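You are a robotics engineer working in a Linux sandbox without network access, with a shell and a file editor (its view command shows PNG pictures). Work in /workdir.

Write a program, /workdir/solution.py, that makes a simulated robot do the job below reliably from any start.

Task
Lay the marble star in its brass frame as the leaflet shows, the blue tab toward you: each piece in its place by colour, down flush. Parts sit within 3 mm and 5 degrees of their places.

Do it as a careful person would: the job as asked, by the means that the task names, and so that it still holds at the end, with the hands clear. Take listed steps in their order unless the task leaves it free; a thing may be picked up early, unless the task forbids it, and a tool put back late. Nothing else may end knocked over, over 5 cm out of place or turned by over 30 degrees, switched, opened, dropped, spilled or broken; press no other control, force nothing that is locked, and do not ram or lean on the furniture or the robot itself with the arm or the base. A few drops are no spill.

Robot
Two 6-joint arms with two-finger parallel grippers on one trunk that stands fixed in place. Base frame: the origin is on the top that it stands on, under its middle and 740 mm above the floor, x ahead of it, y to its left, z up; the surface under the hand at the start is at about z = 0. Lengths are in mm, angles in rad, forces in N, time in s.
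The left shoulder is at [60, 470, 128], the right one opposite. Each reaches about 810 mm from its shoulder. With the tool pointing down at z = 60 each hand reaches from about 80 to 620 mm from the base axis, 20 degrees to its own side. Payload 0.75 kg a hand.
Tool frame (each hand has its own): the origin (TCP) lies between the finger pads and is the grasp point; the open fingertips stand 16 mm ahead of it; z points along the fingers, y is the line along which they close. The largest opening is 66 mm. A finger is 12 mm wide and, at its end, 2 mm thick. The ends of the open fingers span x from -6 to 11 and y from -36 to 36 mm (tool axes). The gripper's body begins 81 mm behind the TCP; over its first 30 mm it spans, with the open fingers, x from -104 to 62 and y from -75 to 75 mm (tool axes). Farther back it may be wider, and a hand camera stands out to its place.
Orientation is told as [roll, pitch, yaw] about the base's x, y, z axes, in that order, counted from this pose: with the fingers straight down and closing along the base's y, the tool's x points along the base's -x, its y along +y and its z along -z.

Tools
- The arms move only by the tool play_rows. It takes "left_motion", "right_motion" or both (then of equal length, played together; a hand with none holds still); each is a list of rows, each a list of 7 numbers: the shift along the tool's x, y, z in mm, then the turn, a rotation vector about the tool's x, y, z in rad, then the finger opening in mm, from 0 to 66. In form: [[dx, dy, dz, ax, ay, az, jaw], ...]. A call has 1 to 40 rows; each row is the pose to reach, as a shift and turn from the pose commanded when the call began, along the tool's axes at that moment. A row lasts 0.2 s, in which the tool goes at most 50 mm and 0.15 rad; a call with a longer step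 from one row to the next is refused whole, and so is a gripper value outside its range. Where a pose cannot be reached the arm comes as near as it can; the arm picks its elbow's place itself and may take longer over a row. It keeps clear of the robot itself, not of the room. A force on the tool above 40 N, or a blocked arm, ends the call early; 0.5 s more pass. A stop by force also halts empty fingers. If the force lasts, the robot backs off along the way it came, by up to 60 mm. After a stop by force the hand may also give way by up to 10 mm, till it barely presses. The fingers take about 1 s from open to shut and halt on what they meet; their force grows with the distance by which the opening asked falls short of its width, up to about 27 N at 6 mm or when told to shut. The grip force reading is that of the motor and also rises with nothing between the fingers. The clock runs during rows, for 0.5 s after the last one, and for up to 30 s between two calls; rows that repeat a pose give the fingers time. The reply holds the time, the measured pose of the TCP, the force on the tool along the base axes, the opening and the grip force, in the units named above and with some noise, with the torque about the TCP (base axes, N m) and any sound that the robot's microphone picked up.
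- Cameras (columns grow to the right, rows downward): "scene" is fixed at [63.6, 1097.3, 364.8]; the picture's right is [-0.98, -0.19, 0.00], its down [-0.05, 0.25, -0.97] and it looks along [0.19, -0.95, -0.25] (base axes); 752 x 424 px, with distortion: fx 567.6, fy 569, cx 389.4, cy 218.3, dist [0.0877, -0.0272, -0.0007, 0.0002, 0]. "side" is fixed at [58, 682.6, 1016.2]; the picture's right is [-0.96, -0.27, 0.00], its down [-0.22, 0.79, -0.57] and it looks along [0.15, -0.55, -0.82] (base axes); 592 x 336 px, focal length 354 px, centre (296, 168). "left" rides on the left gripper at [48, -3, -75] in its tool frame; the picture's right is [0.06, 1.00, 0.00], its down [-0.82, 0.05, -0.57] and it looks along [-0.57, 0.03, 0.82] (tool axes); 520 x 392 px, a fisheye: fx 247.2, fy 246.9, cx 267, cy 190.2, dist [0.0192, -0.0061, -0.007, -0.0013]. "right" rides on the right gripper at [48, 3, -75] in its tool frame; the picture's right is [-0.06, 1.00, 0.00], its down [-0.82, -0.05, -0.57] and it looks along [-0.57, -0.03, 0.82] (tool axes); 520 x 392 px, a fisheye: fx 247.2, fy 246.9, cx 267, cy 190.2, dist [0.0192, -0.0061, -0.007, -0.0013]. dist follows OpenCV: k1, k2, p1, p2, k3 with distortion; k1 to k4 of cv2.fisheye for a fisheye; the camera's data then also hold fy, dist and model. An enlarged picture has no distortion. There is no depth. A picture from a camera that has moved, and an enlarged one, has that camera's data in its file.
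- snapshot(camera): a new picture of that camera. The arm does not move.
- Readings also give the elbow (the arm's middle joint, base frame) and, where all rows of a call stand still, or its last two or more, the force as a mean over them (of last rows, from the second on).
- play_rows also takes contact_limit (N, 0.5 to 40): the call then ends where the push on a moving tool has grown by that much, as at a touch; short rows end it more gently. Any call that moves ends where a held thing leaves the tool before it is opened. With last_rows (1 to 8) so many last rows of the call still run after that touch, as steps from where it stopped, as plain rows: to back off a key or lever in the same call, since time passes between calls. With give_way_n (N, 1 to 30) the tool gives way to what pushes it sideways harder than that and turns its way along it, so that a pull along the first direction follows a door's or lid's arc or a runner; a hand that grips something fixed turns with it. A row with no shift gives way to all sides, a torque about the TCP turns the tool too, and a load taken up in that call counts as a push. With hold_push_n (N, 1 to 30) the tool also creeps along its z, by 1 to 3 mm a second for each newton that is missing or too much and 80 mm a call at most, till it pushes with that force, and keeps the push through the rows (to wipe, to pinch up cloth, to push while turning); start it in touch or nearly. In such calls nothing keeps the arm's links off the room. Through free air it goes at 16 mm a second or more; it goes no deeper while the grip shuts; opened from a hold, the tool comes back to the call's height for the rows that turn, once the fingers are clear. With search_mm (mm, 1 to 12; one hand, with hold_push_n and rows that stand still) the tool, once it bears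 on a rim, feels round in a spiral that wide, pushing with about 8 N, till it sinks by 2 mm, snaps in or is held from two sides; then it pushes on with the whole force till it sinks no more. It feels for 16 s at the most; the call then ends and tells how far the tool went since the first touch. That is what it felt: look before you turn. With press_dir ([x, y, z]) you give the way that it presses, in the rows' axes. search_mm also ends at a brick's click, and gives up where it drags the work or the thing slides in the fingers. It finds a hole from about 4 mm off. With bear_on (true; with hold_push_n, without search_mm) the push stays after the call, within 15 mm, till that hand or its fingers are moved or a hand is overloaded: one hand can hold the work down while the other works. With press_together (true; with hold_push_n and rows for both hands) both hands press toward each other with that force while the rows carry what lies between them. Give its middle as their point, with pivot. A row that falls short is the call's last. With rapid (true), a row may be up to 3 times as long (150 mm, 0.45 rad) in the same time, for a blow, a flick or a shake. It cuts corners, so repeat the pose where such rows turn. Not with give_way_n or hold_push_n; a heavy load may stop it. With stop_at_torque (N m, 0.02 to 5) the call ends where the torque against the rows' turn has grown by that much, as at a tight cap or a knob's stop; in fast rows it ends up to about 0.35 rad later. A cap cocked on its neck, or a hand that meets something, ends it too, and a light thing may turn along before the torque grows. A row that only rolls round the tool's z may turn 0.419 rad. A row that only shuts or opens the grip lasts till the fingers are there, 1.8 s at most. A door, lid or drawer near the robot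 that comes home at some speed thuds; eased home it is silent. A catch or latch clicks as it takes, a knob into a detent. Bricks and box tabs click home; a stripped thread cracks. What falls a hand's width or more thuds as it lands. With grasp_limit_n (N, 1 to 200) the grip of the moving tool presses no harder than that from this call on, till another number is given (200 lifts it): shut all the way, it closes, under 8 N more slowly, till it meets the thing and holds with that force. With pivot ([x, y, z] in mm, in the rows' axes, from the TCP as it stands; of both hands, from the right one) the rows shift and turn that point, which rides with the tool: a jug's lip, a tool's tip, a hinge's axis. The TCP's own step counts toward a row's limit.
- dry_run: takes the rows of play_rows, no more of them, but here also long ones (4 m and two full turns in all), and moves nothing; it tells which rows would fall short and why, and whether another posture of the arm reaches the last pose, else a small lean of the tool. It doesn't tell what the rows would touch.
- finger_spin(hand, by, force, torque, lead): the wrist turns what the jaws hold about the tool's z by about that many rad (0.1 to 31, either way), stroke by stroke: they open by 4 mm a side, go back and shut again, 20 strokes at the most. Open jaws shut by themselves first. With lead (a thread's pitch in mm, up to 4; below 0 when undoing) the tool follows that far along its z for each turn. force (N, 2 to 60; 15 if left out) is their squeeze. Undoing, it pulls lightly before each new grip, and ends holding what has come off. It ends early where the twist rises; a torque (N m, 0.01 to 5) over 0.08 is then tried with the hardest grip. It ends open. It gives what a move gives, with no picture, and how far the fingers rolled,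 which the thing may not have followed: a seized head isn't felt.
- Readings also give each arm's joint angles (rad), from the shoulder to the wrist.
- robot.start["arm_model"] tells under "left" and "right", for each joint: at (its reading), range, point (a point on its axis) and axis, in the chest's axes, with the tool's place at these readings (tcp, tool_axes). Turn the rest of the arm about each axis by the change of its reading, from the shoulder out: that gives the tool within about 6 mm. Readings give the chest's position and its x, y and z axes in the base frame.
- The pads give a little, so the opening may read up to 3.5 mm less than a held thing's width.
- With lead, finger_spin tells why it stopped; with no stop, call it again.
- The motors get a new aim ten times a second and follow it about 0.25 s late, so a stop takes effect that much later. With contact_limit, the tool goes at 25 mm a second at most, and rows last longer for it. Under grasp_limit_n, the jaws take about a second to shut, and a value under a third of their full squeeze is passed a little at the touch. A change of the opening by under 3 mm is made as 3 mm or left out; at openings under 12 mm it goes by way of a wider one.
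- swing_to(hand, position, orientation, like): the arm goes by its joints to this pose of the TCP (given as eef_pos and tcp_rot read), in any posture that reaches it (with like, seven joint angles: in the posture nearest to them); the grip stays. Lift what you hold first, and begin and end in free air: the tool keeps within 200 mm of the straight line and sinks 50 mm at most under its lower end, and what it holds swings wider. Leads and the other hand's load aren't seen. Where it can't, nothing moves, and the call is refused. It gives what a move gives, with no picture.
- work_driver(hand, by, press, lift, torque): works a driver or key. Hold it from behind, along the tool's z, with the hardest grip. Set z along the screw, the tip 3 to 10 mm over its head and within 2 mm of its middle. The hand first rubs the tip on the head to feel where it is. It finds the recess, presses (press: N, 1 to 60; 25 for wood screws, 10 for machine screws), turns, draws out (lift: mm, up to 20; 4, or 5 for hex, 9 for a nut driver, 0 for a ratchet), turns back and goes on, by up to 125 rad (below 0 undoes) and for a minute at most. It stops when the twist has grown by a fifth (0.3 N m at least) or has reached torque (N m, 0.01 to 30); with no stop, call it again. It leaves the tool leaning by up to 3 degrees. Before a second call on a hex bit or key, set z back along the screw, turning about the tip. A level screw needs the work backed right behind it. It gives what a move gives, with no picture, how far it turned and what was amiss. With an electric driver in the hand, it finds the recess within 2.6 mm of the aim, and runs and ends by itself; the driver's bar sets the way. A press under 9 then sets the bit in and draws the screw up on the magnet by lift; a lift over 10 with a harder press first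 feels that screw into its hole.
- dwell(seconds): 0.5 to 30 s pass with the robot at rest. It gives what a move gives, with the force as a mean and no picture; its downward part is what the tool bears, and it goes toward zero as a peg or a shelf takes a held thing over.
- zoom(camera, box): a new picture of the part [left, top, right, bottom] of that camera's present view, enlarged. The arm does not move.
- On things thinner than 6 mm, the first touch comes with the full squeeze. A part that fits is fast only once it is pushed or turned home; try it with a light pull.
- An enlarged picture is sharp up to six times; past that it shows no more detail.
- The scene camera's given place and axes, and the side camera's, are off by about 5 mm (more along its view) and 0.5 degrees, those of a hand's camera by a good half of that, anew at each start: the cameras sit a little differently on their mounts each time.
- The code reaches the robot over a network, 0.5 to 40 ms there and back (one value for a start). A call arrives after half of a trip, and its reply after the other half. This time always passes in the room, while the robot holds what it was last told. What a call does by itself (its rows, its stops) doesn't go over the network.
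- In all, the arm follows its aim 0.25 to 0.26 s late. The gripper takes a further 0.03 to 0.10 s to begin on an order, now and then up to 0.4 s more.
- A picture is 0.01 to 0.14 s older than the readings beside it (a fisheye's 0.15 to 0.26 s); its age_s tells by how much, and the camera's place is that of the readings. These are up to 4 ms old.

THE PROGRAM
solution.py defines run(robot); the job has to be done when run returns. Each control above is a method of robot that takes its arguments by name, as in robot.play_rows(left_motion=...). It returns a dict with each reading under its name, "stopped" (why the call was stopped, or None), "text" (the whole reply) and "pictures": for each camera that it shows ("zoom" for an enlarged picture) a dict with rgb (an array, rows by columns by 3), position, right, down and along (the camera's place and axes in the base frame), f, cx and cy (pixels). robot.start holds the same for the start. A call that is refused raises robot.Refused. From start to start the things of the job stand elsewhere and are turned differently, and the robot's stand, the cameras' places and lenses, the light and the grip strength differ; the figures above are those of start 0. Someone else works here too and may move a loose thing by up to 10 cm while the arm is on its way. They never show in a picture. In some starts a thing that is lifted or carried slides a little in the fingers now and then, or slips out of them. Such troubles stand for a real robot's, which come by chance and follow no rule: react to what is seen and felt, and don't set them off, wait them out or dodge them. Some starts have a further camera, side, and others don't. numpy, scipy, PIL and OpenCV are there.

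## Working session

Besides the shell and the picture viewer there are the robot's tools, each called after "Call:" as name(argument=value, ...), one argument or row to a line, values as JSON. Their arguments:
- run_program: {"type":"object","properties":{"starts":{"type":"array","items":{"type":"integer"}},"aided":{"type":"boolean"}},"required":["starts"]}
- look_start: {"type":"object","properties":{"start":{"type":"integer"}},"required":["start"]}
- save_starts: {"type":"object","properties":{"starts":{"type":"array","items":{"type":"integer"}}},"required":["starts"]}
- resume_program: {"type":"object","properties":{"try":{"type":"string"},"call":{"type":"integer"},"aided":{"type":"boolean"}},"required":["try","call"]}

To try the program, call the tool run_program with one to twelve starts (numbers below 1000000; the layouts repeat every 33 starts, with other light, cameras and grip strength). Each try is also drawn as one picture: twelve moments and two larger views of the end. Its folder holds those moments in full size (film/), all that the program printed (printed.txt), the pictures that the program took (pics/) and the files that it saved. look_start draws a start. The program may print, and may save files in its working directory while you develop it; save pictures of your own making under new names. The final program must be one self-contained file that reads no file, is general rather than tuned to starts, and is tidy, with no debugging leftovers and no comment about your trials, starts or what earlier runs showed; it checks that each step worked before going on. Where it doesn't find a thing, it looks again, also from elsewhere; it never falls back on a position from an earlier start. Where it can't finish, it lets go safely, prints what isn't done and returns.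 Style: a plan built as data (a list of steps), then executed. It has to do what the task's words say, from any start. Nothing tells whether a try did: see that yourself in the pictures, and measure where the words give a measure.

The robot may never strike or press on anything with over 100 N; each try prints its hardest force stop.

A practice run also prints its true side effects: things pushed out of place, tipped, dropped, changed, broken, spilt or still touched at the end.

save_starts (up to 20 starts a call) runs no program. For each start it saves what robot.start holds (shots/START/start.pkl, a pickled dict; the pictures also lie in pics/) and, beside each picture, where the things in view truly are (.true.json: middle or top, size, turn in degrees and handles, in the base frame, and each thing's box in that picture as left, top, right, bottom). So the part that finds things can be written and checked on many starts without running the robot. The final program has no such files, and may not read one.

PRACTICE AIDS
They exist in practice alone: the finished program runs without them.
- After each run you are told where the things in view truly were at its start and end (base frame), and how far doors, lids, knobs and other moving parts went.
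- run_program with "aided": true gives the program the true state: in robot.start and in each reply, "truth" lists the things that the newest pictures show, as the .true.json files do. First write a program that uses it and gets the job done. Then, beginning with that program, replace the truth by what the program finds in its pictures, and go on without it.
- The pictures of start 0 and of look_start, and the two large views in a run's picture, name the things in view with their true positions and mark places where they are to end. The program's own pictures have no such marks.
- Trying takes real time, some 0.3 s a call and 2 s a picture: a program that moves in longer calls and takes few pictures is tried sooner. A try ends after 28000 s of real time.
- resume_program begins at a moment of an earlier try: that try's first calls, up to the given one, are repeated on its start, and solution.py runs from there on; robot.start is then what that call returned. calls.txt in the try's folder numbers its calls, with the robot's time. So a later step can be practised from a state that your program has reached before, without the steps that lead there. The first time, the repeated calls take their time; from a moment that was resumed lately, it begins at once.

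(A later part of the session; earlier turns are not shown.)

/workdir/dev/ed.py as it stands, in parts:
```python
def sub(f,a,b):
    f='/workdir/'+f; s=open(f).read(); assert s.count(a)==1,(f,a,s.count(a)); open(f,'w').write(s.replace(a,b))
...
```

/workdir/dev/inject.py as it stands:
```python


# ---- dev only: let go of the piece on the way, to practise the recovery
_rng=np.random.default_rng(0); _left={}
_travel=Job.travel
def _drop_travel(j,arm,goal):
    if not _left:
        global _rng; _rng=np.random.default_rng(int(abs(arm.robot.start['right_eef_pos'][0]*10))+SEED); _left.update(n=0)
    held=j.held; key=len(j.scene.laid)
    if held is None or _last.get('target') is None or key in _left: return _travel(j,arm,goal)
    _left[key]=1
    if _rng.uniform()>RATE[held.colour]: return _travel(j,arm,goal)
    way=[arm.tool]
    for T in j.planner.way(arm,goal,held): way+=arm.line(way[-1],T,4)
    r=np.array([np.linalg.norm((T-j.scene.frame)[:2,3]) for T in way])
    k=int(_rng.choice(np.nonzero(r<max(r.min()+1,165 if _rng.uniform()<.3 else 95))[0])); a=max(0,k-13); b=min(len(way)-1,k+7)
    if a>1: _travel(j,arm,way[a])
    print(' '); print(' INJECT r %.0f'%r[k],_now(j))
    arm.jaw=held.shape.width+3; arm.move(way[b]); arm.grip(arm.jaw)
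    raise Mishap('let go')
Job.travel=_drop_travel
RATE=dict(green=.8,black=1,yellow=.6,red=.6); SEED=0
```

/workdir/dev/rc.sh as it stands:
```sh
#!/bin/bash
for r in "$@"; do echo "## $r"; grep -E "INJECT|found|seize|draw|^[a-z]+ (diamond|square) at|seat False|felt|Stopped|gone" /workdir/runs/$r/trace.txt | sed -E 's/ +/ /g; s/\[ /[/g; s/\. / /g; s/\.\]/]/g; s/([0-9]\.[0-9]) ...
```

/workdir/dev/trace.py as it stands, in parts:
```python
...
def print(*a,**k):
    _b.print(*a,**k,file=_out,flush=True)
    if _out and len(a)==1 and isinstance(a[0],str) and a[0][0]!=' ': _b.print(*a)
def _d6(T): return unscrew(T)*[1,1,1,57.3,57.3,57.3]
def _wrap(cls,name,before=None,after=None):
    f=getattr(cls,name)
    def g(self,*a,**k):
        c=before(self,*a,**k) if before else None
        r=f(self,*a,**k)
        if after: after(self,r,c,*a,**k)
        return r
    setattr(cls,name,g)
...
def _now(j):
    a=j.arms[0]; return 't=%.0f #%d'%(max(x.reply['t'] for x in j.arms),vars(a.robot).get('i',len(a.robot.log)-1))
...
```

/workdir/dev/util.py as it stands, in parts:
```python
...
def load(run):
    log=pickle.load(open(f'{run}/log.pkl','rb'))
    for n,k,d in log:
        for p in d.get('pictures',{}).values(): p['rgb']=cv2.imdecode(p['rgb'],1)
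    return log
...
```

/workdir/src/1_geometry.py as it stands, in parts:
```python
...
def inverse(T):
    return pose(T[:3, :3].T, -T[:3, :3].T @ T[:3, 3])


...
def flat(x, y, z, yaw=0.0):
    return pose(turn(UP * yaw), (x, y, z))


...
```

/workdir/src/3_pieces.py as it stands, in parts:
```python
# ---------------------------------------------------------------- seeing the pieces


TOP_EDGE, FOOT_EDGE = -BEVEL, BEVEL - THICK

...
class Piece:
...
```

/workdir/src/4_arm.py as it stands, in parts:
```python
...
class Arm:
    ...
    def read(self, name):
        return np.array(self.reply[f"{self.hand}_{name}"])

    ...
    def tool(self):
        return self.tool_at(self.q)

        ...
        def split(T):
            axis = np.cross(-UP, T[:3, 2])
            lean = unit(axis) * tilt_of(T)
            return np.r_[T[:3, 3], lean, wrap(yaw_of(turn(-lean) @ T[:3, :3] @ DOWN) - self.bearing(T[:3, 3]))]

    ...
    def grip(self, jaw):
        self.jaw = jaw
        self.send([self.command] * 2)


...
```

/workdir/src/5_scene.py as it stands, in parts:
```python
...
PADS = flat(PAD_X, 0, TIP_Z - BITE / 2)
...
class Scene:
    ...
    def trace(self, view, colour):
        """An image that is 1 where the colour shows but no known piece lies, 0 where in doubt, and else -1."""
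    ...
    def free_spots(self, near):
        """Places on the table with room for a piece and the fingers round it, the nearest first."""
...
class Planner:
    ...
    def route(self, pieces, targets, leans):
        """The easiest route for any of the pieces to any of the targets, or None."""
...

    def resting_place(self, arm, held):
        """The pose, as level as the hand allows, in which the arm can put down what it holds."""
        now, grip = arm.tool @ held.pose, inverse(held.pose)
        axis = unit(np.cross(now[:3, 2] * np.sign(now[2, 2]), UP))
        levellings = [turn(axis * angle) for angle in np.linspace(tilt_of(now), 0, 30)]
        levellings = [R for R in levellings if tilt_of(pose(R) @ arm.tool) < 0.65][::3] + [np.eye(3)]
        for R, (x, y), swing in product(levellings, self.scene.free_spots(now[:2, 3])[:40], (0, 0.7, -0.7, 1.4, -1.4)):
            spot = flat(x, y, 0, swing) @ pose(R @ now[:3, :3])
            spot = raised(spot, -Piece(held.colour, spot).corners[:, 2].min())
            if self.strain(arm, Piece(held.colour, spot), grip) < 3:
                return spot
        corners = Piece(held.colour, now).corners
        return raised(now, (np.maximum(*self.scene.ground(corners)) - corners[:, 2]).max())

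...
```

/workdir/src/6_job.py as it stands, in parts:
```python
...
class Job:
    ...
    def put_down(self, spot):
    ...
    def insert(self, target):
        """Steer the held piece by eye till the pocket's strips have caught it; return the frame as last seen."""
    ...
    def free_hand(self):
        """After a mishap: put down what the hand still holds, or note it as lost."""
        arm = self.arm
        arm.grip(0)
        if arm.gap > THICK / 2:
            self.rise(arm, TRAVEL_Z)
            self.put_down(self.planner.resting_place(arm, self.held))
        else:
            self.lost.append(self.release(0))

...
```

View /workdir/runs/022_start115/film.png

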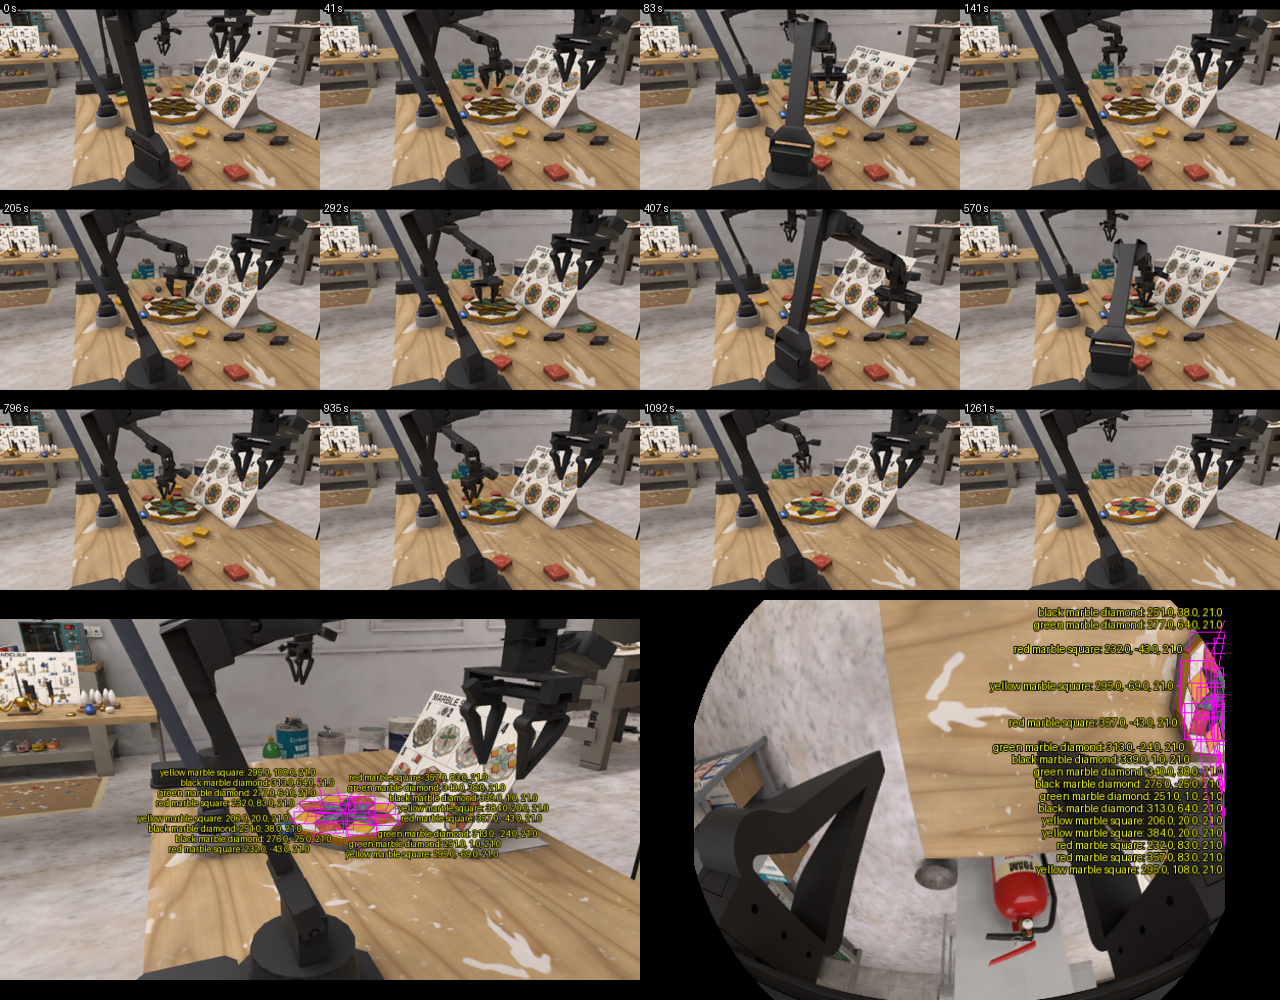

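```bash
cd /workdir && cat src/*.py > /tmp/final.py && awk 'length>120{print FILENAME": "FNR": "length}' /tmp/final.py; python -m pyflakes /tmp/final.py 2>&1 | head; python -m pycodestyle --max-line-length=120 /tmp/final.py 2>&1 | head; python - <<'E'
import ast,re,collections
s=open('/tmp/final.py').read(); t=ast.parse(s)
uses=collections.Counter()
for n in ast.walk(t):
    if isinstance(n,ast.Name) and isinstance(n.ctx,ast.Load): uses[n.id]+=1
    if isinstance(n,ast.Attribute) and isinstance(n.ctx,ast.Load): uses[n.attr]+=1
for n in ast.walk(t):
    if isinstance(n,(ast.FunctionDef,ast.ClassDef)) and not uses[n.name] and not n.name.startswith('__'): print('unused def',n.name)
    if isinstance(n,ast.Attribute) and isinstance(n.ctx,ast.Store) and not uses[n.attr]: print('unused attr',n.attr)
    if isinstance(n,ast.Name) and isinstance(n.ctx,ast.Store) and not uses[n.id]: print('unused name',n.id,n.lineno)
    if isinstance(n,ast.FunctionDef):
        loc={x.id for x in ast.walk(n) if isinstance(x,ast.Name) and isinstance(x.ctx,ast.Load)}
        for a in n.args.args:
            if a.arg not in loc and a.arg not in('self','cls'): print('unused arg',n.name,a.arg)
        for x in ast.walk(n):
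            if isinstance(x,ast.Name) and isinstance(x.ctx,ast.Store) and x.id not in loc and x.id!='_': print('unused local',n.name,x.id)
    if isinstance(n,(ast.Import,ast.ImportFrom)):
        for a in n.names:
            if not uses[a.asname or a.name]: print('unused import',a.name)
print([i+1 for i,l in enumerate(s.split('\n')) if l!=l.rstrip()], len(re.findall(r'\n\n\n\n',s)))
E
grep -n -i -E "start [0-9]|trial|run [0-9]|debug|todo|truth" /tmp/final.py | head
```

```text
python3.13: No module named pyflakes
python3.13: No module named pycodestyle
unused arg darkness kinds
unused arg contrast kinds
unused def run
unused name _ 295
unused name _ 772
unused name _ 863
unused name _ 1734
unused name _ 1871
unused name _ 1905
unused name _ 1914
unused name _ 1103
unused name _ 1067
unused name _ 369
[] 0
```

```bash
cd /workdir && grep -h "gone" runs/0[12]*/trace.txt | cut -c1-150 | tail -20; grep -l "does not show as it should" runs/*/trace.txt; grep -n "self\.grip\b" src/6_job.py; grep -n "\.grip\b" dev/trace.py dev/inject.py | cut -c1-80
```

```text
  review: gone [('yellow', array([ 437., -173.,    9.]))] new []
  review: gone [('yellow', array([ 437., -174.,    9.]))] new []
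  review: gone [('yellow', array([ 437., -174.,    9.]))] new []
  review: gone [('yellow', array([ 437., -174.,    9.]))] new []
  review: gone [('yellow', array([ 437., -174.,    9.]))] new []
  review: gone [('yellow', array([ 436., -174.,    9.]))] new []
  review: gone [('green', array([417., 297.,   9.]))] new [('green', array([383., 223.,   8.]))]
  review: gone [('green', array([  98., -235.,   10.]))] new [('green', array([ 185., -218.,    9.]))]
  review: gone [('yellow', array([ 539., -428.,   10.]))] new []
  review: gone [('green', array([ 361., -125.,    9.]))] new []
  review: gone [('black', array([ 194., -266.,    9.]))] new []
  review: gone [('green', array([165.,  50.,   9.]))] new [('green', array([134.,  45.,   8.]))]
  review: gone [('green', array([134.,  45.,   8.]))] new [('green', array([109.,  35.,   9.]))]
  review: gone [('green', array([484., 510.,   6.]))] new [('green', array([490., 582.,   7.]))]
  review: gone [] new [('red', array([442., 443.,   8.]))]
  review: gone [('red', array([467., 368.,   9.]))] new []
  review: gone [('red', array([553., 340.,   8.]))] new []
  review: gone [('green', array([516., 409.,   9.]))] new []
  review: gone [('black', array([414., 389.,   8.]))] new []
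  review: gone [('green', array([472., 279.,   9.]))] new [('green', array([439., 374.,   9.]))]
runs/020_start28/trace.txt
43:        self.grip = None            # the grip by which it was taken
250:        self.held, self.grip, arm.load = Piece(piece.colour, inverse(arm.tool) @ piece.pose), route.grip, 0.1
256:        fit = fit_held(view, held.shape, tool @ PADS, inverse(self.grip @ PADS), tool @ held.pose)
318:            elif self.bite() > MOST_BITE or tilt_of(held.pose @ self.grip) > 0.2:
dev/trace.py:34:    print(' pick',r.arm.hand,r.piece.colour,r.piece.place,'lean 
dev/trace.py:39:    print('   held',_d6(inverse(PADS)@j.held.pose@j.grip@PADS),'
dev/trace.py:78:    T=r.piece.pose@r.grip; print(' seize',r.arm.hand,'cost %.1f'
dev/trace.py:84:_wrap(Job,'draw',before=lambda j,r:print(' draw',r.arm.hand,r.pi
dev/inject.py:19:    arm.jaw=held.shape.width+3; arm.move(way[b]); arm.grip(arm.
```

```bash
cd /workdir && python - <<'E'
import sys; sys.path.insert(0,'dev')
from ed import *
sub('src/3_pieces.py','seeing the pieces\n\n\nTOP_EDGE','seeing the pieces\n\nTOP_EDGE')
sub('src/6_job.py','self.grip = None            # the grip by which it was taken','self.taken = None           # the route on which it was taken')
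sub('src/6_job.py','self.held, self.grip, arm.load = Piece(piece.colour, inverse(arm.tool) @ piece.pose), route.grip, 0.1','self.held, self.taken, arm.load = Piece(piece.colour, inverse(arm.tool) @ piece.pose), route, 0.1')
sub('src/6_job.py','inverse(self.grip @ PADS)','inverse(self.taken.grip @ PADS)')
sub('src/6_job.py','held.pose @ self.grip)','held.pose @ self.taken.grip)')
sub('src/6_job.py','''            self.put_down(self.planner.resting_place(arm, self.held))
''','''            near = self.taken.piece.place if self.frame_moved else arm.tool[:3, 3]
            self.put_down(self.planner.resting_place(arm, self.held, near[:2]))
''')
sub('src/5_scene.py','''    def resting_place(self, arm, held):
        """The pose, as level as the hand allows, in which the arm can put down what it holds."""''','''    def resting_place(self, arm, held, near):
        """The pose near that spot, as level as the hand allows, in which the arm can put down what it holds."""''')
sub('src/5_scene.py','self.scene.free_spots(now[:2, 3])[:40]','self.scene.free_spots(near)[:40]')
sub('dev/trace.py','@j.grip@PADS','@j.taken.grip@PADS')
open('dev/inject2.py','w').write('''

# ---- dev only: shift the believed frame, as if someone had moved the real one
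_ins=Job.insert; _done=set()
def _shift_insert(j,target):
    n=len(j.scene.laid)
    if n in (0,3,6,9,13,15) and n not in _done:
        _done.add(n); rng=np.random.default_rng(n+int(abs(j.arms[0].robot.start['right_eef_pos'][0]*10)))
        r,a,yaw=rng.choice([15,30,60,90]),rng.uniform(1.2,5.1),rng.uniform(-.3,.3)
        F=j.scene.frame; G=flat(r*np.cos(a),r*np.sin(a),0)@F@flat(0,0,0,yaw); target=G@inverse(F)@target; j.scene.frame=G
        print(' INJECT shift %.0f dir %.1f yaw %.2f'%(r,a,yaw),_now(j))
    return _ins(j,target)
Job.insert=_shift_insert
_wrap(Job,'find_frame_again',after=lambda j,*a:print('  found frame',_d6(j.scene.frame),_now(j)))
''')
E
./build.sh dev/inject2.py
```

```text
2072 solution.py
```

Call:
run_program(
  starts=[2,8,11],
  aided=true,
)

```text
start 2: the program ran to its end; ended at 1246 s after 601 calls; force stops 0; side effects: none; picture: runs/023_start2/film.png
truly, at the start (base frame, mm): green marble diamond middle [161.0, 216.0, 9.0], turned -175.0 degrees; black marble diamond middle [280.0, -204.0, 9.0], turned -102.0 degrees; green marble diamond middle [358.0, 338.0, 9.0], turned 75.0 degrees; black marble diamond middle [130.0, -214.0, 9.0], turned -24.0 degrees; green marble diamond middle [283.0, 218.0, 9.0], turned -179.0 degrees; black marble diamond middle [549.0, -299.0, 9.0], turned -125.0 degrees; green marble diamond middle [373.0, -182.0, 9.0], turned -74.0 degrees; black marble diamond middle [325.0, 483.0, 9.0], turned 129.0 degrees; yellow marble square middle [34.0, 96.0, 9.0], turned 57.0 degrees; red marble square middle [24.0, -202.0, 9.0], turned 38.0 degrees; yellow marble square middle [463.0, -309.0, 9.0], turned -8.0 degrees; red marble square middle [492.0, 381.0, 9.0], turned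 -95.0 degrees; yellow marble square middle [346.0, -438.0, 9.0], turned -176.0 degrees; red marble square middle [467.0, 308.0, 9.0], turned 90.0 degrees; yellow marble square middle [278.0, 392.0, 9.0], turned -75.0 degrees; red marble square middle [355.0, -317.0, 9.0], turned 31.0 degrees
truly, at the end (base frame, mm): green marble diamond middle [340.0, 38.0, 21.0], turned -158.0 degrees; black marble diamond middle [339.0, 2.0, 21.0], turned 157.0 degrees; green marble diamond middle [276.0, 65.0, 21.0], turned 113.0 degrees; black marble diamond middle [250.0, 38.0, 21.0], turned -23.0 degrees; green marble diamond middle [250.0, 2.0, 21.0], turned -157.0 degrees; black marble diamond middle [276.0, -24.0, 21.0], turned 68.0 degrees; green marble diamond middle [313.0, -25.0, 21.0], turned -67.0 degrees; black marble diamond middle [314.0, 65.0, 21.0], turned 68.0 degrees; yellow marble square middle [206.0, 20.0, 21.0], turned -45.0 degrees; red marble square middle [358.0, -42.0, 21.0], turned -90.0 degrees; yellow marble square middle [384.0, 20.0, 21.0], turned 45.0 degrees; red marble square middle [357.0, 83.0, 21.0], turned -180.0 degrees; yellow marble square middle [295.0, -69.0, 21.0], turned -45.0 degrees; red marble square middle [233.0, 82.0, 21.0], turned 90.0 degrees; yellow marble square middle [295.0, 109.0, 21.0], turned -135.0 degrees; red marble square middle [232.0, -42.0, 21.0], turned 180.0 degrees
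green diamond at 22 degrees: the piece is no longer where it was
green diamond at 22 degrees: the frame does not show as it should
green diamond at 202 degrees: the frame does not show as it should
black diamond at 247 degrees: the frame does not show as it should
yellow square at 270 degrees: the frame does not show as it should
red square at 315 degrees: the frame does not show as it should
red square at 225 degrees: the frame does not show as it should
The star is laid.
wall 661 s

start 8: the program ran to its end; ended at 3367 s after 1880 calls; force stops 0; side effects: none; picture: runs/023_start8/film.png
truly, at the start (base frame, mm): green marble diamond middle [252.0, 281.0, 9.0], turned 167.0 degrees; black marble diamond middle [144.0, 63.0, 9.0], turned 106.0 degrees; green marble diamond middle [621.0, 412.0, 9.0], turned -119.0 degrees; black marble diamond middle [315.0, -165.0, 9.0], turned 65.0 degrees; green marble diamond middle [348.0, 527.0, 9.0], turned -98.0 degrees; black marble diamond middle [459.0, -275.0, 9.0], turned 93.0 degrees; green marble diamond middle [637.0, -250.0, 9.0], turned -123.0 degrees; black marble diamond middle [360.0, 348.0, 9.0], turned -84.0 degrees; yellow marble square middle [282.0, 488.0, 9.0], turned -178.0 degrees; red marble square middle [185.0, -266.0, 9.0], turned 63.0 degrees; yellow marble square middle [158.0, -139.0, 9.0], turned 143.0 degrees; red marble square middle [558.0, 528.0, 9.0], turned -75.0 degrees; yellow marble square middle [480.0, -166.0, 9.0], turned -62.0 degrees; red marble square middle [92.0, 312.0, 9.0], turned 62.0 degrees; yellow marble square middle [435.0, 302.0, 9.0], turned -139.0 degrees; red marble square middle [345.0, -328.0, 9.0], turned 21.0 degrees
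truly, at the end (base frame, mm): green marble diamond middle [389.0, 88.0, 21.0], turned -157.0 degrees; black marble diamond middle [389.0, 52.0, 21.0], turned 157.0 degrees; green marble diamond middle [300.0, 51.0, 21.0], turned -158.0 degrees; black marble diamond middle [300.0, 89.0, 21.0], turned -22.0 degrees; green marble diamond middle [327.0, 114.0, 21.0], turned 112.0 degrees; black marble diamond middle [326.0, 25.0, 21.0], turned 67.0 degrees; green marble diamond middle [363.0, 26.0, 21.0], turned -68.0 degrees; black marble diamond middle [364.0, 114.0, 21.0], turned -112.0 degrees; yellow marble square middle [345.0, 158.0, 21.0], turned 135.0 degrees; red marble square middle [283.0, 7.0, 21.0], turned 90.0 degrees; yellow marble square middle [256.0, 70.0, 21.0], turned 135.0 degrees; red marble square middle [408.0, 133.0, 21.0], turned -180.0 degrees; yellow marble square middle [345.0, -19.0, 21.0], turned -135.0 degrees; red marble square middle [283.0, 133.0, 21.0], turned -180.0 degrees; yellow marble square middle [434.0, 70.0, 21.0], turned 135.0 degrees; red marble square middle [408.0, 7.0, 21.0], turned 90.0 degrees
5 degrees: the frame does not show as it should
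green diamond at 22 degrees: the fingers missed the piece
green diamond at 22 degrees: the fingers missed the piece
green diamond at 22 degrees: the arm cannot get there
green diamond at 22 degrees: the arm cannot get there
green diamond at 22 degrees: the arm cannot get there
green diamond at 22 degrees: the arm cannot get there
green diamond at 22 degrees: the arm cannot get there
green diamond at 22 degrees: the arm cannot get there
green diamond at 22 degrees: the arm cannot get there
green diamond at 22 degrees: the arm cannot get there
green diamond at 22 degrees: the arm cannot get there
green diamond at 22 degrees: the arm cannot get there
green diamond at 22 degrees: the arm cannot get there
green diamond at 22 degrees: the arm cannot get there
green diamond at 22 degrees: the arm cannot get there
green diamond at 22 degrees: the arm cannot get there
green diamond at 22 degrees: the arm cannot get there
green diamond at 22 degrees: the arm cannot get there
green diamond at 22 degrees: the arm cannot get there
green diamond at 22 degrees: the arm cannot get there
green diamond at 22 degrees: the arm cannot get there
green diamond at 22 degrees: the arm cannot get there
green diamond at 22 degrees: the arm cannot get there
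green diamond at 22 degrees: the arm cannot get there
green diamond at 22 degrees: the arm cannot get there
green diamond at 22 degrees: the arm cannot get there
green diamond at 22 degrees: the arm cannot get there
green diamond at 22 degrees: the arm cannot get there
green diamond at 22 degrees: the arm cannot get there
green diamond at 22 degrees: the arm cannot get there
green diamond at 22 degrees: the arm cannot get there
green diamond at 22 degrees: the arm cannot get there
green diamond at 22 degrees: the arm cannot get there
green diamond at 22 degrees: the arm cannot get there
TRACEBACK Traceback (most recent call last):
  File "solution.py", line 2029, in g
    try: return f(*a,**k)
                ~^^^^^^^^
  File "solution.py", line 1907, in execute
    self.lay(step)
    ~~~~~~~~^^^^^^
  File "solution.py", line 1946, in g
    r=f(self,*a,**k)
  File "solution.py", line 1885, in lay
    raise Failure(f"the {step} could not be laid")
<run_path>.Failure: the green diamond at 22 degrees could not be laid

Stopped: the green diamond at 22 degrees could not be laid
Not done: green diamond at 112 degrees, black diamond at 158 degrees, black diamond at 247 degrees
wall 2555 s

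start 11: the program ran to its end; ended at 1222 s after 584 calls; force stops 0; side effects: none; picture: runs/023_start11/film.png
truly, at the start (base frame, mm): green marble diamond middle [527.0, 266.0, 9.0], turned 14.0 degrees; black marble diamond middle [207.0, -200.0, 9.0], turned 174.0 degrees; green marble diamond middle [294.0, 258.0, 9.0], turned 15.0 degrees; black marble diamond middle [207.0, -290.0, 9.0], turned -143.0 degrees; green marble diamond middle [129.0, 187.0, 9.0], turned 147.0 degrees; black marble diamond middle [539.0, -449.0, 9.0], turned 147.0 degrees; green marble diamond middle [328.0, -474.0, 9.0], turned -106.0 degrees; black marble diamond middle [144.0, 307.0, 9.0], turned -169.0 degrees; yellow marble square middle [313.0, 396.0, 9.0], turned 46.0 degrees; red marble square middle [302.0, -301.0, 9.0], turned 10.0 degrees; yellow marble square middle [244.0, -402.0, 9.0], turned -175.0 degrees; red marble square middle [525.0, 344.0, 9.0], turned -120.0 degrees; yellow marble square middle [510.0, -329.0, 9.0], turned 175.0 degrees; red marble square middle [405.0, 157.0, 9.0], turned -135.0 degrees; yellow marble square middle [417.0, 396.0, 9.0], turned 66.0 degrees; red marble square middle [439.0, -206.0, 9.0], turned -175.0 degrees
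truly, at the end (base frame, mm): green marble diamond middle [389.0, -11.0, 21.0], turned 23.0 degrees; black marble diamond middle [301.0, -11.0, 21.0], turned 158.0 degrees; green marble diamond middle [327.0, 15.0, 21.0], turned -67.0 degrees; black marble diamond middle [389.0, -48.0, 21.0], turned 157.0 degrees; green marble diamond middle [301.0, -49.0, 21.0], turned -157.0 degrees; black marble diamond middle [327.0, -75.0, 21.0], turned -113.0 degrees; green marble diamond middle [363.0, -74.0, 21.0], turned -68.0 degrees; black marble diamond middle [363.0, 14.0, 21.0], turned -112.0 degrees; yellow marble square middle [345.0, 58.0, 21.0], turned 45.0 degrees; red marble square middle [408.0, -93.0, 21.0], turned 90.0 degrees; yellow marble square middle [433.0, -30.0, 21.0], turned 135.0 degrees; red marble square middle [282.0, 33.0, 21.0], turned 180.0 degrees; yellow marble square middle [345.0, -119.0, 21.0], turned -135.0 degrees; red marble square middle [408.0, 32.0, 21.0], turned -180.0 degrees; yellow marble square middle [256.0, -30.0, 21.0], turned 45.0 degrees; red marble square middle [282.0, -92.0, 21.0], turned 90.0 degrees
green diamond at 22 degrees: the frame does not show as it should
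green diamond at 112 degrees: the frame does not show as it should
yellow square at 270 degrees: the frame does not show as it should
yellow square at 0 degrees: the frame does not show as it should
red square at 225 degrees: the frame does not show as it should
red square at 135 degrees: the frame does not show as it should
The star is laid.
wall 666 s
```

```bash
cd /workdir && ./dev/rc.sh 023_start8 | cut -c1-2200; grep -n -E "inspect|visit" runs/023_start8/trace.txt | head -30 | tr '\n' ';'
```

```text
## 023_start8
 INJECT shift 90 dir 2.8 yaw 0.1 #71; found frame [346.1 73.3 30 0 0 0.4] #84; felt -0.1 1.0/138
INJECT shift 90 dir 2.6 yaw 0.1 #166; found frame [345.7 73.9 30 0 0 0.5] #180; felt -0.3 0.9/127; felt 0.1 0.9/107; felt -0.1 0.8/117
INJECT shift 60 dir 2.9 yaw -0.0 #273; found frame [344.8 74.4 30 0 0 0.4] #286; felt 0.1 0.9/101
INJECT shift 30 dir 1.7 yaw 0.1 #367; found frame [347.0 72.8 30 0 0 0.5] #380; felt 0.5 0.9/88
INJECT shift 60 dir 4.0 yaw -0.2 #479; found frame [346.2 73.1 30 0 0 0.4] #492
INJECT shift 15 dir 2.4 yaw -0.0 #542; felt 0.1 0.7/98; felt -0.8 0.7/63; felt -0.1 0.7/69; found frame [345.4 73.8 30 0 0 0.6] #637; found red [284 10 20] tilt 0 share 0.7 r 89 err [-0 -1 -1] true z 21 tilt 0 #647; found red [409 12 21] tilt 2 share 0.7 r 89 err [1 1 -0] true z 21 tilt 0 #662; found yellow [344 162 27] tilt 17 share 0.5 r 88 err [-2 0 6] true z 21 tilt 0 #676; found yellow [257 73 21] tilt 1 share 0.7 r 89 err [-0 -1 -0] true z 21 tilt 0 #689; found yellow [434 75 27] tilt 16 share 0.8 r 89 err [-0 1 6] true z 21 tilt 0 #702; felt 1.0 0.9/78; found black [134 -582 9] tilt 2 share 0.2 r 689 #805; seize right cost -2.8 tip [133.7 -581.4 7.3] cant 0.0 tilt 0.5 side #805;: the fingers missed the piece;REFUSED swing_to it found no way there; nothing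 moved;REFUSED swing_to it found no way there; nothing moved; found black [492 -632 33] tilt 45 share 0.2 r 720 #824; seize right cost -3.5 tip [492.0 -631.3 31.4] cant 0.2 tilt 0.2 side #824;: the fingers missed the piece;REFUSED swing_to it found no way there; nothing moved;REFUSED swing_to it found no way there; nothing moved;REFUSED swing_to it found no way there; nothing moved;REFUSED swing_to it found no way there; nothing moved;REFUSED swing_to it found no way there; nothing moved;REFUSED swing_to it found no way there; nothing moved;REFUSED swing_to it found no way there; nothing moved;REFUSED swing_to it found no way there; nothing moved;REFUSED swing_to it found no way there; nothing moved;REFUSED swing_to it found no way there; nothing moved;REFUSED swing_to it found no way there; nothing moved;REFUSED swing_to it found no way there; nothing moved;REFUSED swing_to it found no way there; nothing moved;REFUSED swing_to it found no way there; nothing moved;REFUSED swing_to it found no way there; nothing moved;REFUSED swing_to it found no way there; nothing moved;REFUSED swing_to it found no way there; nothing moved;REFUSED swing_to it found no way there; nothing moved;REFUSED swing_to it found no way there; nothing moved;REFUSED swing_to it found no way there; nothing moved;REFUSED swing_to it found no way there; nothing moved;REFUSED swing_to it found no way there; nothing moved; found black [-5 
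185: inspect t=1132 #559;186: visit green 0 t=1156 #568;188: visit green 2 t=1164 #572;189: visit green 6 t=1167 #575;191: visit green 4 t=1170 #578;193: visit black 1 t=1173 #581;197: visit black 7 t=1184 #588;199: visit black 3 t=1189 #592;200: visit black 5 t=1191 #595;201: visit yellow 10 t=1195 #598;202: visit yellow 8 t=1198 #601;203: visit yellow 12 t=1200 #604;204: visit yellow 14 t=1203 #607;206: visit red 9 t=1212 #611;210: visit red 11 t=1228 #619;214: visit red 15 t=1238 #627;215: visit red 13 t=1242 #631;220: visit red 13 t=1272 #647;224: visit red 15 t=1309 #662;228: visit yellow 10 t=1340 #676;232: visit yellow 12 t=1366 #689;236: visit yellow 8 t=1394 #702;
```

```bash
cd /workdir && sed -n '172,262p' runs/023_start8/trace.txt | sed -E 's/held //g; s/sup //g; s/ +/ /g; s/\[ /[/g; s/([0-9]\.[0-9])[0-9]/\1/g; s/ t=[0-9]+//' | cut -c1-190 | uniq -c | cut -c5-; python dev/g9.py 023_start8 2>&1 | tail -2; cat dev/g9.py
```

```text
  1  [-0.0 0.1 -0.8 0.0 -0.8 0.1] 0.8/52 n1 | frame 1.0/150 miss 1.0 level -6.9 [-0.2 -0.0 0.2] F [-5.2 -4.1 -0.4] #532
  1  seat True [-0.1 0.0 0.5 -0.2 -0.6 -0.1] 0.8/85 frame 0.9 #535
  1 == red square at 225 degrees 13 #535
  1  pick right red [189.7 -265.1 8.9] lean 0.0 cost 0.0 to [284. 9.8 30. ] #535
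  1  took: moved [0.4 0.9 -1.0 -0.2] gap 48.4
  1  INJECT shift 15 dir 2.4 yaw -0.0 #542
  1  [1.4 0.1 -0.1 0.0 0.4 -0.3 ] 0.9/56 n1 [1.4 0.1 -0.2 0.0 0.4 -0.3] 0.9/56 n1 | frame 0.9/177 miss 10.6 level 9.8 [-0.3 -0.2 -0.2 ] F [2.6 6.1 -1.8] #546
  1  [1.3 0.1 -0.1 0.0 0.5 -0.3] 0.9/55 n1 | frame 0.9/207 miss 0.6 level 9.5 [-0.1 0.1 -0.1] F [4.3 7.5 -1.4] #548
  1  [1.3 0.1 -0.2 0. 0.4 -0.2] 0.9/54 n1 | frame 0.9/192 miss 0.7 level -0.6 [0.1 -0.1 0.0] F [5.6 12.1 0.4] #550
  1  [1.4 0.1 -0.3 -0.0 0.4 -0.3] 0.9/54 n1 | frame 0.9/181 miss 0.5 level -5.7 [0.1 -0.2 0. ] F [-1.5 -4. -2.4] #552
  1  [1.5 0.2 -0.4 0.1 0.4 -0.3] 0.9/55 n1 | frame 0.9/177 miss 0.4 level -6.4 [-0.0 -0.2 -0.0] F [-2.4 -3.4 -1.9] #554
  1  [1.4 0.1 -0.2 0.0 0.0 -0.4] 0.9/56 n1 | frame 1.0/176 miss 0.7 level -9.2 [0.4 -0.4 0.1] F [5. 10.3 0.6] #556
  1  seat True [-0.3 -0.0 -0.0 -0.7 0.6 0.1] 0.7/78 frame 0.9 #559
  1  inspect #559
  1  visit green 0 #568
  1  seat True [-0.5 0.0 -0.2 1.1 0.1 -0.1] 0.9/99 frame 0.9 #572
  1  visit green 2 #572
  1  visit green 6 #575
  1  seat True [-0.2 0.0 -1.4 -1.7 0.1 -0.1] 0.7/74 frame 0.9 #578
  1  visit green 4 #578
  1  seat True [0.5 0.6 0.6 -2.2 -0.5 -0.5] 1.0/100 frame 0.9 #581
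  1  visit black 1 #581
  1  pressed [0.4 -1.3 -2.6 0.3 0.4 -0.1] dz 2.6 [-0.7 0.4 16. ]
  1  felt 0.1 0.7/98
  1  seat True [0.0 1.2 1.2 -4.6 0.4 0.1] 0.8/88 frame 0.7 #588
  1  visit black 7 #588
  1  seat True [-0.0 0.1 0.2 2.4 0.2 -0.3 ] 0.8/89 frame 0.9 #592
  1  visit black 3 #592
  1  visit black 5 #595
  1  visit yellow 10 #598
  1  visit yellow 8 #601
  1  visit yellow 12 #604
  1  visit yellow 14 #607
  1  seat True [0.3 -0.1 0.4 -1.8 0.1 0.0] 1.0/100 frame 0.8 #611
  1  visit red 9 #611
  1  pressed [0.6 -2.2 -2.1 0.1 0.2 0.0] dz 2.2 [-4.8 4.5 13.7]
  1  felt -0.8 0.7/63
  1  seat True [0.5 -0.0 -1.8 -3.2 1.6 0.0] 0.9/97 frame 0.7 #619
  1  visit red 11 #619
  1  pressed [1.5 1.0 -1.5 0.2 0.2 0.1] dz 1.6 [-0.2 0.3 19.5]
  1  felt -0.1 0.7/69
  1  seat True [-0.1 -0.3 -1.1 2.1 3.2 0.6] 0.9/91 frame 0.7 #627
  1  visit red 15 #627
  1  visit red 13 #631
  1 == green diamond at 22 degrees 0 #634
  1  found frame [345.4 73.8 30. 0. 0. 0.6] #637
  1  search red [272. 20. 21.] #637
  1  found red [284. 10. 20.] tilt 0 share 0.7 r 89 err [-0. -1. -1.] true z 21 tilt 0 #647
  1  visit red 13 #647
  1  seat True [-0.5 0.3 -0.1 -0.0 0.1 0.6] 0.8/85 frame 0.6 #651
  1  search red [398. 20. 21.] #651
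  1  found red [409. 12. 21.] tilt 2 share 0.7 r 89 err [1. 1. -0.] true z 21 tilt 0 #662
  1  visit red 15 #662
  1  seat True [0.4 -0.1 -0.5 -0.7 -0.6 -0.2] 0.8/80 frame 0.7 #666
  1  search yellow [246. 82. 21.] #666
  1  found yellow [344. 162. 27.] tilt 17 share 0.5 r 88 err [-2. 0. 6.] true z 21 tilt 0 #676
  1  visit yellow 10 #676
  1  seat True [-0.0 -0.0 0.5 2.4 1.3 -0.3 ] 0.9/93 frame 0.7 #679
  1  search yellow [424. 83. 21.] #679
  1  found yellow [257. 73. 21.] tilt 1 share 0.7 r 89 err [-0. -1. -0.] true z 21 tilt 0 #689
  1  visit yellow 12 #689
  1  seat True [0.1 -0.3 -0.3 0.9 1.0 0.1] 0.9/99 frame 0.8 #692
  1  search yellow [334. 172. 21.] #692
  1  found yellow [434. 75. 27.] tilt 16 share 0.8 r 89 err [-0. 1. 6.] true z 21 tilt 0 #702
  1  visit yellow 8 #702
  1  pressed [-0.3 -0.3 -2.3 0.2 0.0 -0.0] dz 2.3 [4.1 -4.6 17.4]
  1  felt 1.0 0.9/78
  1  seat True [0.0 0.2 0.8 2.5 4.0 -0.6] 0.8/87 frame 0.9 #709
  1  search black [317. 38. 21.] #709
  1  found black [134. -582. 9.] tilt 2 share 0.2 r 689 #805
  1  seize right cost -2.8 tip [133.7 -581.4 7.3] cant 0.0 tilt 0.5 side #805
  1 green diamond at 22 degrees: the fingers missed the piece
  1  search black [134. -582. 9.] #810
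  2 REFUSED swing_to it found no way there; nothing moved
  1  found black [492. -632. 33.] tilt 45 share 0.2 r 720 #824
  1  seize right cost -3.5 tip [492.0 -631.3 31.4] cant 0.2 tilt 0.2 side #824
  1 green diamond at 22 degrees: the fingers missed the piece
  1  search black [492. -632. 33.] #829
 12 REFUSED swing_to it found no way there; nothing moved
                    ~~~~^^^^^^^^^^^^^^^^^^^^^^^
FileNotFoundError: [Errno 2] No such file or directory: '../runs/023_start8/log.pkl'
from util import *
import sys
log=load('../runs/'+sys.argv[1])
ims=[]
for i in map(int,sys.argv[2:]):
    while log[i][0]!='snapshot': i+=1
    p=list(log[i][2]['pictures'].values())[0]; im=p['rgb'].copy()[:330,30:490].copy(); cv2.putText(im,str(i),(5,25),0,.8,(255,255,0),2); ims.append(im)
tile(ims,3)
```

```bash
cd /workdir && ls -la runs/023_start8 | head -12; sed -n '806,850p' runs/023_start8/calls.txt | cut -c1-200; tail -3 runs/023_start8/calls.txt | cut -c1-200; sed -n '263,400p' runs/023_start8/trace.txt | sed -E 's/ +/ /g; s/\[ /[/g; s/([0-9]\.[0-9])[0-9]/\1/g; s/ t=[0-9]+//' | cut -c1-100 | uniq -c | head -24; df -h /workdir | tail -1; du -sh runs
```

```text
total 316256
drwxr-xr-x  4 agent agent      4096 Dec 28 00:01 .
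drwxr-xr-x 77 agent agent      4096 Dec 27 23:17 ..
-rw-r--r--  1 agent agent     33155 Jan  1  1970 calls.txt
drwxr-xr-x  2 agent agent      4096 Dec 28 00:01 film
-rw-r--r--  1 agent agent   1620444 Jan  1  1970 film.png
-rw-r--r--  1 agent agent 172724786 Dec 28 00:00 finds.pkl
-rw-r--r--  1 agent agent 149239596 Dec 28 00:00 log.pkl
drwxr-xr-x  2 agent agent     36864 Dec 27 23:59 pics
-rw-r--r--  1 agent agent      2781 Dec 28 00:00 printed.txt
-rw-r--r--  1 agent agent     98416 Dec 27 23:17 solution.py
-rw-r--r--  1 agent agent     52103 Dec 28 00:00 trace.txt
806 1766.6 s play_rows
807 1767.7 s play_rows
808 1769.0 s play_rows
809 1772.3 s play_rows
810 1774.2 s play_rows
811 1775.8 s play_rows
812 1777.9 s play_rows
813 1779.8 s play_rows
814 1780.6 s swing_to
815 1780.6 s snapshot
816 1784.4 s play_rows
817 1784.4 s snapshot
818 1788.8 s play_rows
819 1788.8 s snapshot
820 1794.4 s play_rows
821 1797.5 s play_rows
822 1797.5 s snapshot
823 1803.8 s play_rows
824 1804.9 s play_rows
825 1806.4 s play_rows
826 1809.7 s play_rows
827 1811.2 s play_rows
828 1812.5 s play_rows
829 1814.3 s play_rows
830 1816.2 s play_rows
831 1816.2 s snapshot
832 1818.4 s play_rows
833 1818.4 s snapshot
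834 1821.9 s play_rows
835 1821.9 s snapshot
836 1828.1 s play_rows
837 1829.0 s play_rows
838 1829.0 s snapshot
839 1837.8 s play_rows
840 1839.8 s play_rows
841 1839.8 s snapshot
842 1845.0 s play_rows
843 1845.0 s snapshot
844 1847.3 s play_rows
845 1847.3 s snapshot
846 1850.9 s play_rows
847 1850.9 s snapshot
848 1857.0 s play_rows
849 1857.0 s snapshot
850 1863.5 s play_rows
1478 3365.3 s swing_to
1479 3366.5 s play_rows
1480 3367.3 s swing_to
     10 REFUSED swing_to it found no way there; nothing moved
      1  found black [-5. 337. 16.] tilt 46 share 1.1 r 438 #964
      2 REFUSED swing_to it found no way there; nothing moved
      1 green diamond at 22 degrees: the arm cannot get there
      1  search black [-5. 337. 16.] #968
      8 REFUSED swing_to it found no way there; nothing moved
      1  found black [-35. 285. 17.] tilt 46 share 1.1 r 435 #988
      1  seize left cost -2.7 tip [-34.1 285.1 16.0] cant 0.5 tilt 0.5 side #988
      2 REFUSED swing_to it found no way there; nothing moved
      1 green diamond at 22 degrees: the arm cannot get there
      1  search black [-35. 285. 17.] #992
     64 REFUSED swing_to it found no way there; nothing moved
      1  found black [38. 319. 17.] tilt 46 share 1.1 r 393 #1152
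      1  seize left cost -2.6 tip [38.7 319.5 15.9] cant 0.5 tilt 0.5 side #1152
      2 REFUSED swing_to it found no way there; nothing moved
      1 green diamond at 22 degrees: the arm cannot get there
      1  search black [38. 319. 17.] #1156
      8 REFUSED swing_to it found no way there; nothing moved
      1  found black [75. 343. 16.] tilt 46 share 1.1 r 382 #1176
      2 REFUSED swing_to it found no way there; nothing moved
      1 green diamond at 22 degrees: the arm cannot get there
      1  search black [75. 343. 16.] #1180
      8 REFUSED swing_to it found no way there; nothing moved
      1  found black [128. 332. 16.] tilt 46 share 1.1 r 338 #1200
/dev/vda        252G   12G   70G  14% /
9.3G	runs
```

View /workdir/runs/023_start8/film.png

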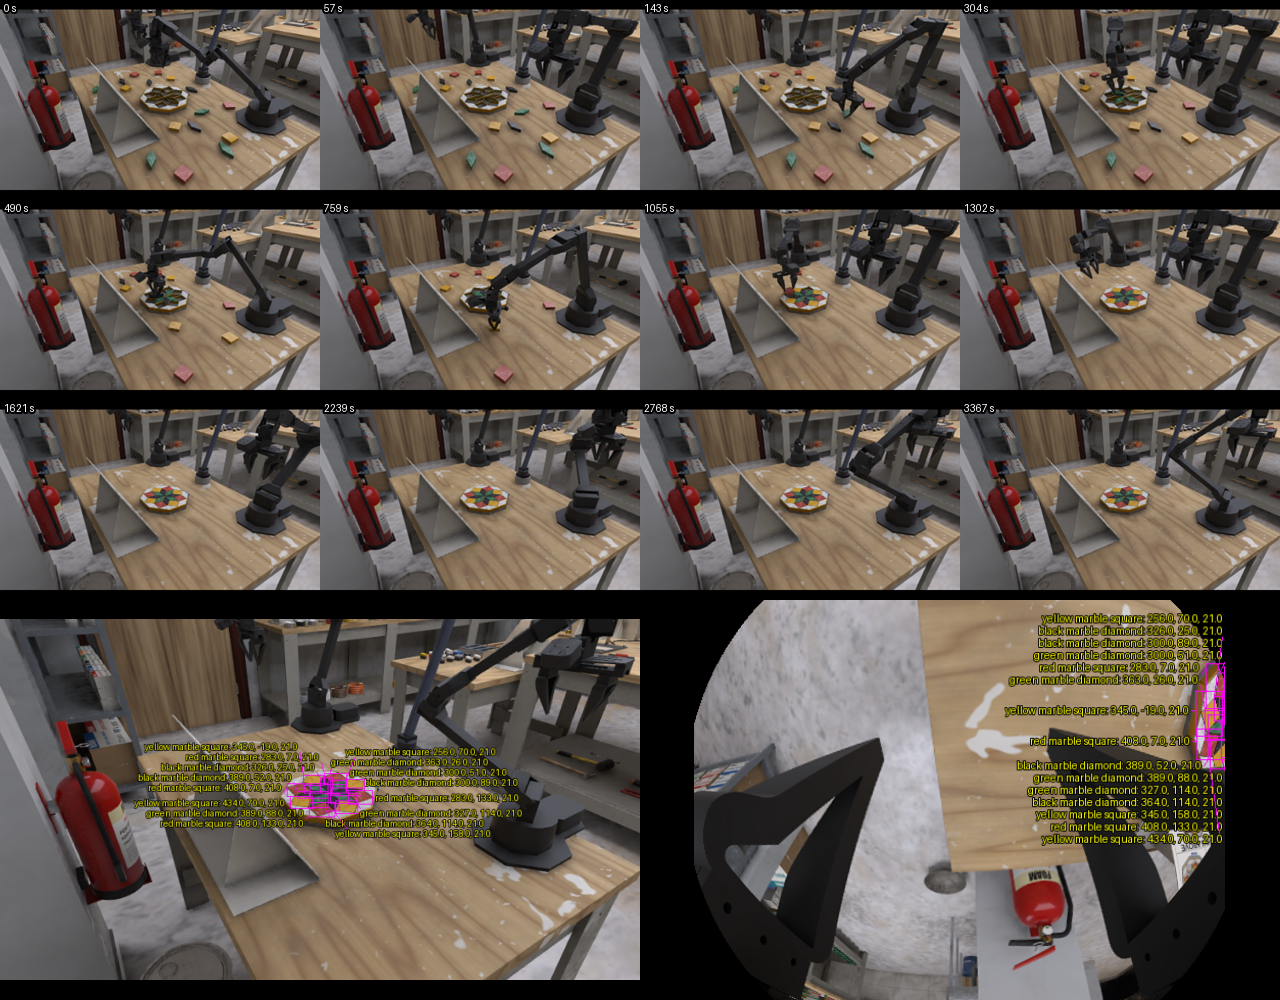

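```bash
cd /workdir/dev && cat > k7.py <<'E'
import pickle,numpy as np
np.set_printoptions(suppress=True,linewidth=200,precision=2)
log=pickle.load(open('../runs/023_start8/log.pkl','rb'))
print(log[0][2]['arm_model']['left']['range'])
last=None; n=0
for i,(name,k,d) in enumerate(log):
    if i<810 or name=='snapshot': continue
    h=k.get('hand') or ('left' if 'left_motion' in k else 'right')
    if 'refused' in d: s=f"{i} swing {h} REF {np.array(k['position']).round()}"
    else:
        bad=[l for l in d['text'].split('\n') if 'reach' in l]
        if not bad and name!='swing_to' and not(940<i<952): continue
        s=f"{i} {name[:5]} {h} {np.array(d[h+'_eef_pos']).round()} {np.array(d[h+'_joint angles'])[[0,1,3,4,5,6]]} {bad[0][-80:] if bad else ''}"
    print(s); n+=1
    if n>48: break
E
python k7.py
```

```text
[[-3.05433, 3.05433], [-1.81514, 1.22173], [0.0, 0.0], [0.03491, 3.10669], [-3.05433, 3.05433], [-1.8326, 2.19911], [-3.05433, 3.05433]]
813 play_ right [ 234. -750.  244.] [-1.05  0.28  1.26  0.07  2.19  0.02] (row 7: joint 5 at its end (1 is at the shoulder); short by 36.0 mm and 0.0 rad)
814 swing right REF [ 234. -749.  260.]
815 swing right REF [ 234. -749.  292.]
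816 swing right [ 234. -750.  244.] [-1.05  0.28  1.26  0.07  2.19  0.02] 
887 play_ left [ 27. 471. 260.] [-3.07 -1.05  2.17 -0.01  2.05 -0.19] ow 34: joint 1 at its end (1 is at the shoulder); short by 3.0 mm and 0.035 rad)
888 swing left [ 27. 472. 267.] [-3.07 -1.04  2.14 -0.01  2.07 -0.2 ] 
890 play_ left [ 30. 470. 268.] [-3.07 -1.06  2.14 -0.01  2.08 -0.03] row 3: joint 1 at its end (1 is at the shoulder); short by 3.0 mm and 0.035 rad)
891 swing left [ 30. 470. 274.] [-3.08 -1.05  2.12 -0.01  2.09 -0.03] 
898 play_ left [ 66. 475. 275.] [-2.97 -1.14  2.12  0.03  2.19  2.99] 11: joint 5, 6 at its end (1 is at the shoulder); short by 3.0 mm and 0.017 rad)
899 swing left [ 63. 475. 282.] [ 0.21 -1.14  2.09 -0.04  2.17 -0.15] 
901 play_ left [ 57. 478. 283.] [ 0.21 -1.15  2.09 -0.04  2.19 -0.21] row 1: joint 5 at its end (1 is at the shoulder); short by 8.0 mm and 0.052 rad)
902 swing left [ 57. 476. 289.] [ 0.05 -1.13  2.06 -0.04  2.2  -0.38] 
904 play_ left [ 55. 476. 289.] [ 0.02 -1.13  2.06 -0.04  2.21 -0.42] ow 1: joint 5 at its end (1 is at the shoulder); short by 14.0 mm and 0.052 rad)
905 swing left REF [ 56. 476. 299.]
906 swing left REF [ 56. 476. 331.]
907 swing left [ 55. 476. 289.] [-0.01 -1.13  2.06 -0.04  2.21 -0.44] 
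909 play_ left [ 55. 476. 289.] [-0.03 -1.13  2.06 -0.04  2.21 -0.47] ow 1: joint 5 at its end (1 is at the shoulder); short by 15.0 mm and 0.035 rad)
910 swing left REF [ 56. 476. 299.]
911 swing left REF [ 56. 476. 331.]
912 swing left [ 55. 475. 289.] [-0.06 -1.13  2.06 -0.04  2.21 -0.5 ] 
914 play_ left [ 55. 475. 289.] [-0.07 -1.13  2.06 -0.04  2.21 -0.52] ow 1: joint 5 at its end (1 is at the shoulder); short by 15.0 mm and 0.035 rad)
915 swing left REF [ 56. 475. 300.]
916 swing left REF [ 56. 475. 332.]
917 swing left [ 55. 475. 289.] [-0.1  -1.13  2.06 -0.03  2.21 -0.55] 
919 play_ left [ 55. 474. 290.] [-0.14 -1.13  2.06 -0.03  2.21 -0.59] ow 1: joint 5 at its end (1 is at the shoulder); short by 16.0 mm and 0.035 rad)
920 swing left REF [ 56. 474. 300.]
921 swing left REF [ 56. 474. 332.]
922 swing left [ 55. 474. 289.] [-0.17 -1.13  2.06 -0.03  2.21 -0.62] 
924 play_ left [ 55. 474. 290.] [-0.2  -1.13  2.06 -0.03  2.21 -0.65] ow 1: joint 5 at its end (1 is at the shoulder); short by 17.0 mm and 0.035 rad)
925 swing left [ 58. 475. 296.] [-3.06 -1.1   2.04  0.03  2.2   2.76] 
927 play_ left [ 58. 475. 296.] [-3.04 -1.1   2.03  0.03  2.2   2.77] w 1: joint 5, 6 at its end (1 is at the shoulder); short by 8.0 mm and 0.07 rad)
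928 swing left [ 56. 476. 302.] [-0.81 -1.09  2.01 -0.04  2.21 -1.32] 
930 play_ left [ 57. 476. 302.] [-0.82 -1.09  2.01 -0.04  2.21 -1.33] ow 1: joint 5 at its end (1 is at the shoulder); short by 17.0 mm and 0.035 rad)
931 swing left REF [ 58. 477. 312.]
932 swing left REF [ 58. 477. 344.]
933 swing left [ 57. 476. 303.] [-0.82 -1.09  2.01 -0.04  2.21 -1.33] 
935 play_ left [ 57. 476. 303.] [-0.82 -1.09  2.01 -0.04  2.21 -1.33] ow 1: joint 5 at its end (1 is at the shoulder); short by 17.0 mm and 0.035 rad)
936 swing left REF [ 58. 477. 313.]
937 swing left REF [ 58. 477. 345.]
938 swing left [ 57. 476. 303.] [-0.82 -1.09  2.01 -0.04  2.21 -1.33] 
940 play_ left [ 57. 476. 303.] [-0.82 -1.09  2.   -0.04  2.21 -1.33] ow 1: joint 5 at its end (1 is at the shoulder); short by 18.0 mm and 0.035 rad)
941 swing left REF [ 58. 477. 313.]
942 swing left REF [ 58. 477. 345.]
943 swing left [ 57. 476. 303.] [-0.82 -1.09  2.   -0.04  2.21 -1.33] 
945 play_ left [ 57. 476. 303.] [-0.82 -1.09  2.   -0.04  2.21 -1.33] row 1: joint 5 at its end (1 is at the shoulder); short by 17.0 mm and 0.07 rad)
946 swing left REF [ 58. 477. 313.]
947 swing left REF [ 58. 477. 345.]
948 swing left [ 57. 476. 303.] [-0.82 -1.09  2.   -0.04  2.21 -1.33] 
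950 play_ left [ 57. 476. 303.] [-0.82 -1.09  2.   -0.04  2.21 -1.33] ow 1: joint 5 at its end (1 is at the shoulder); short by 19.0 mm and 0.105 rad)
```

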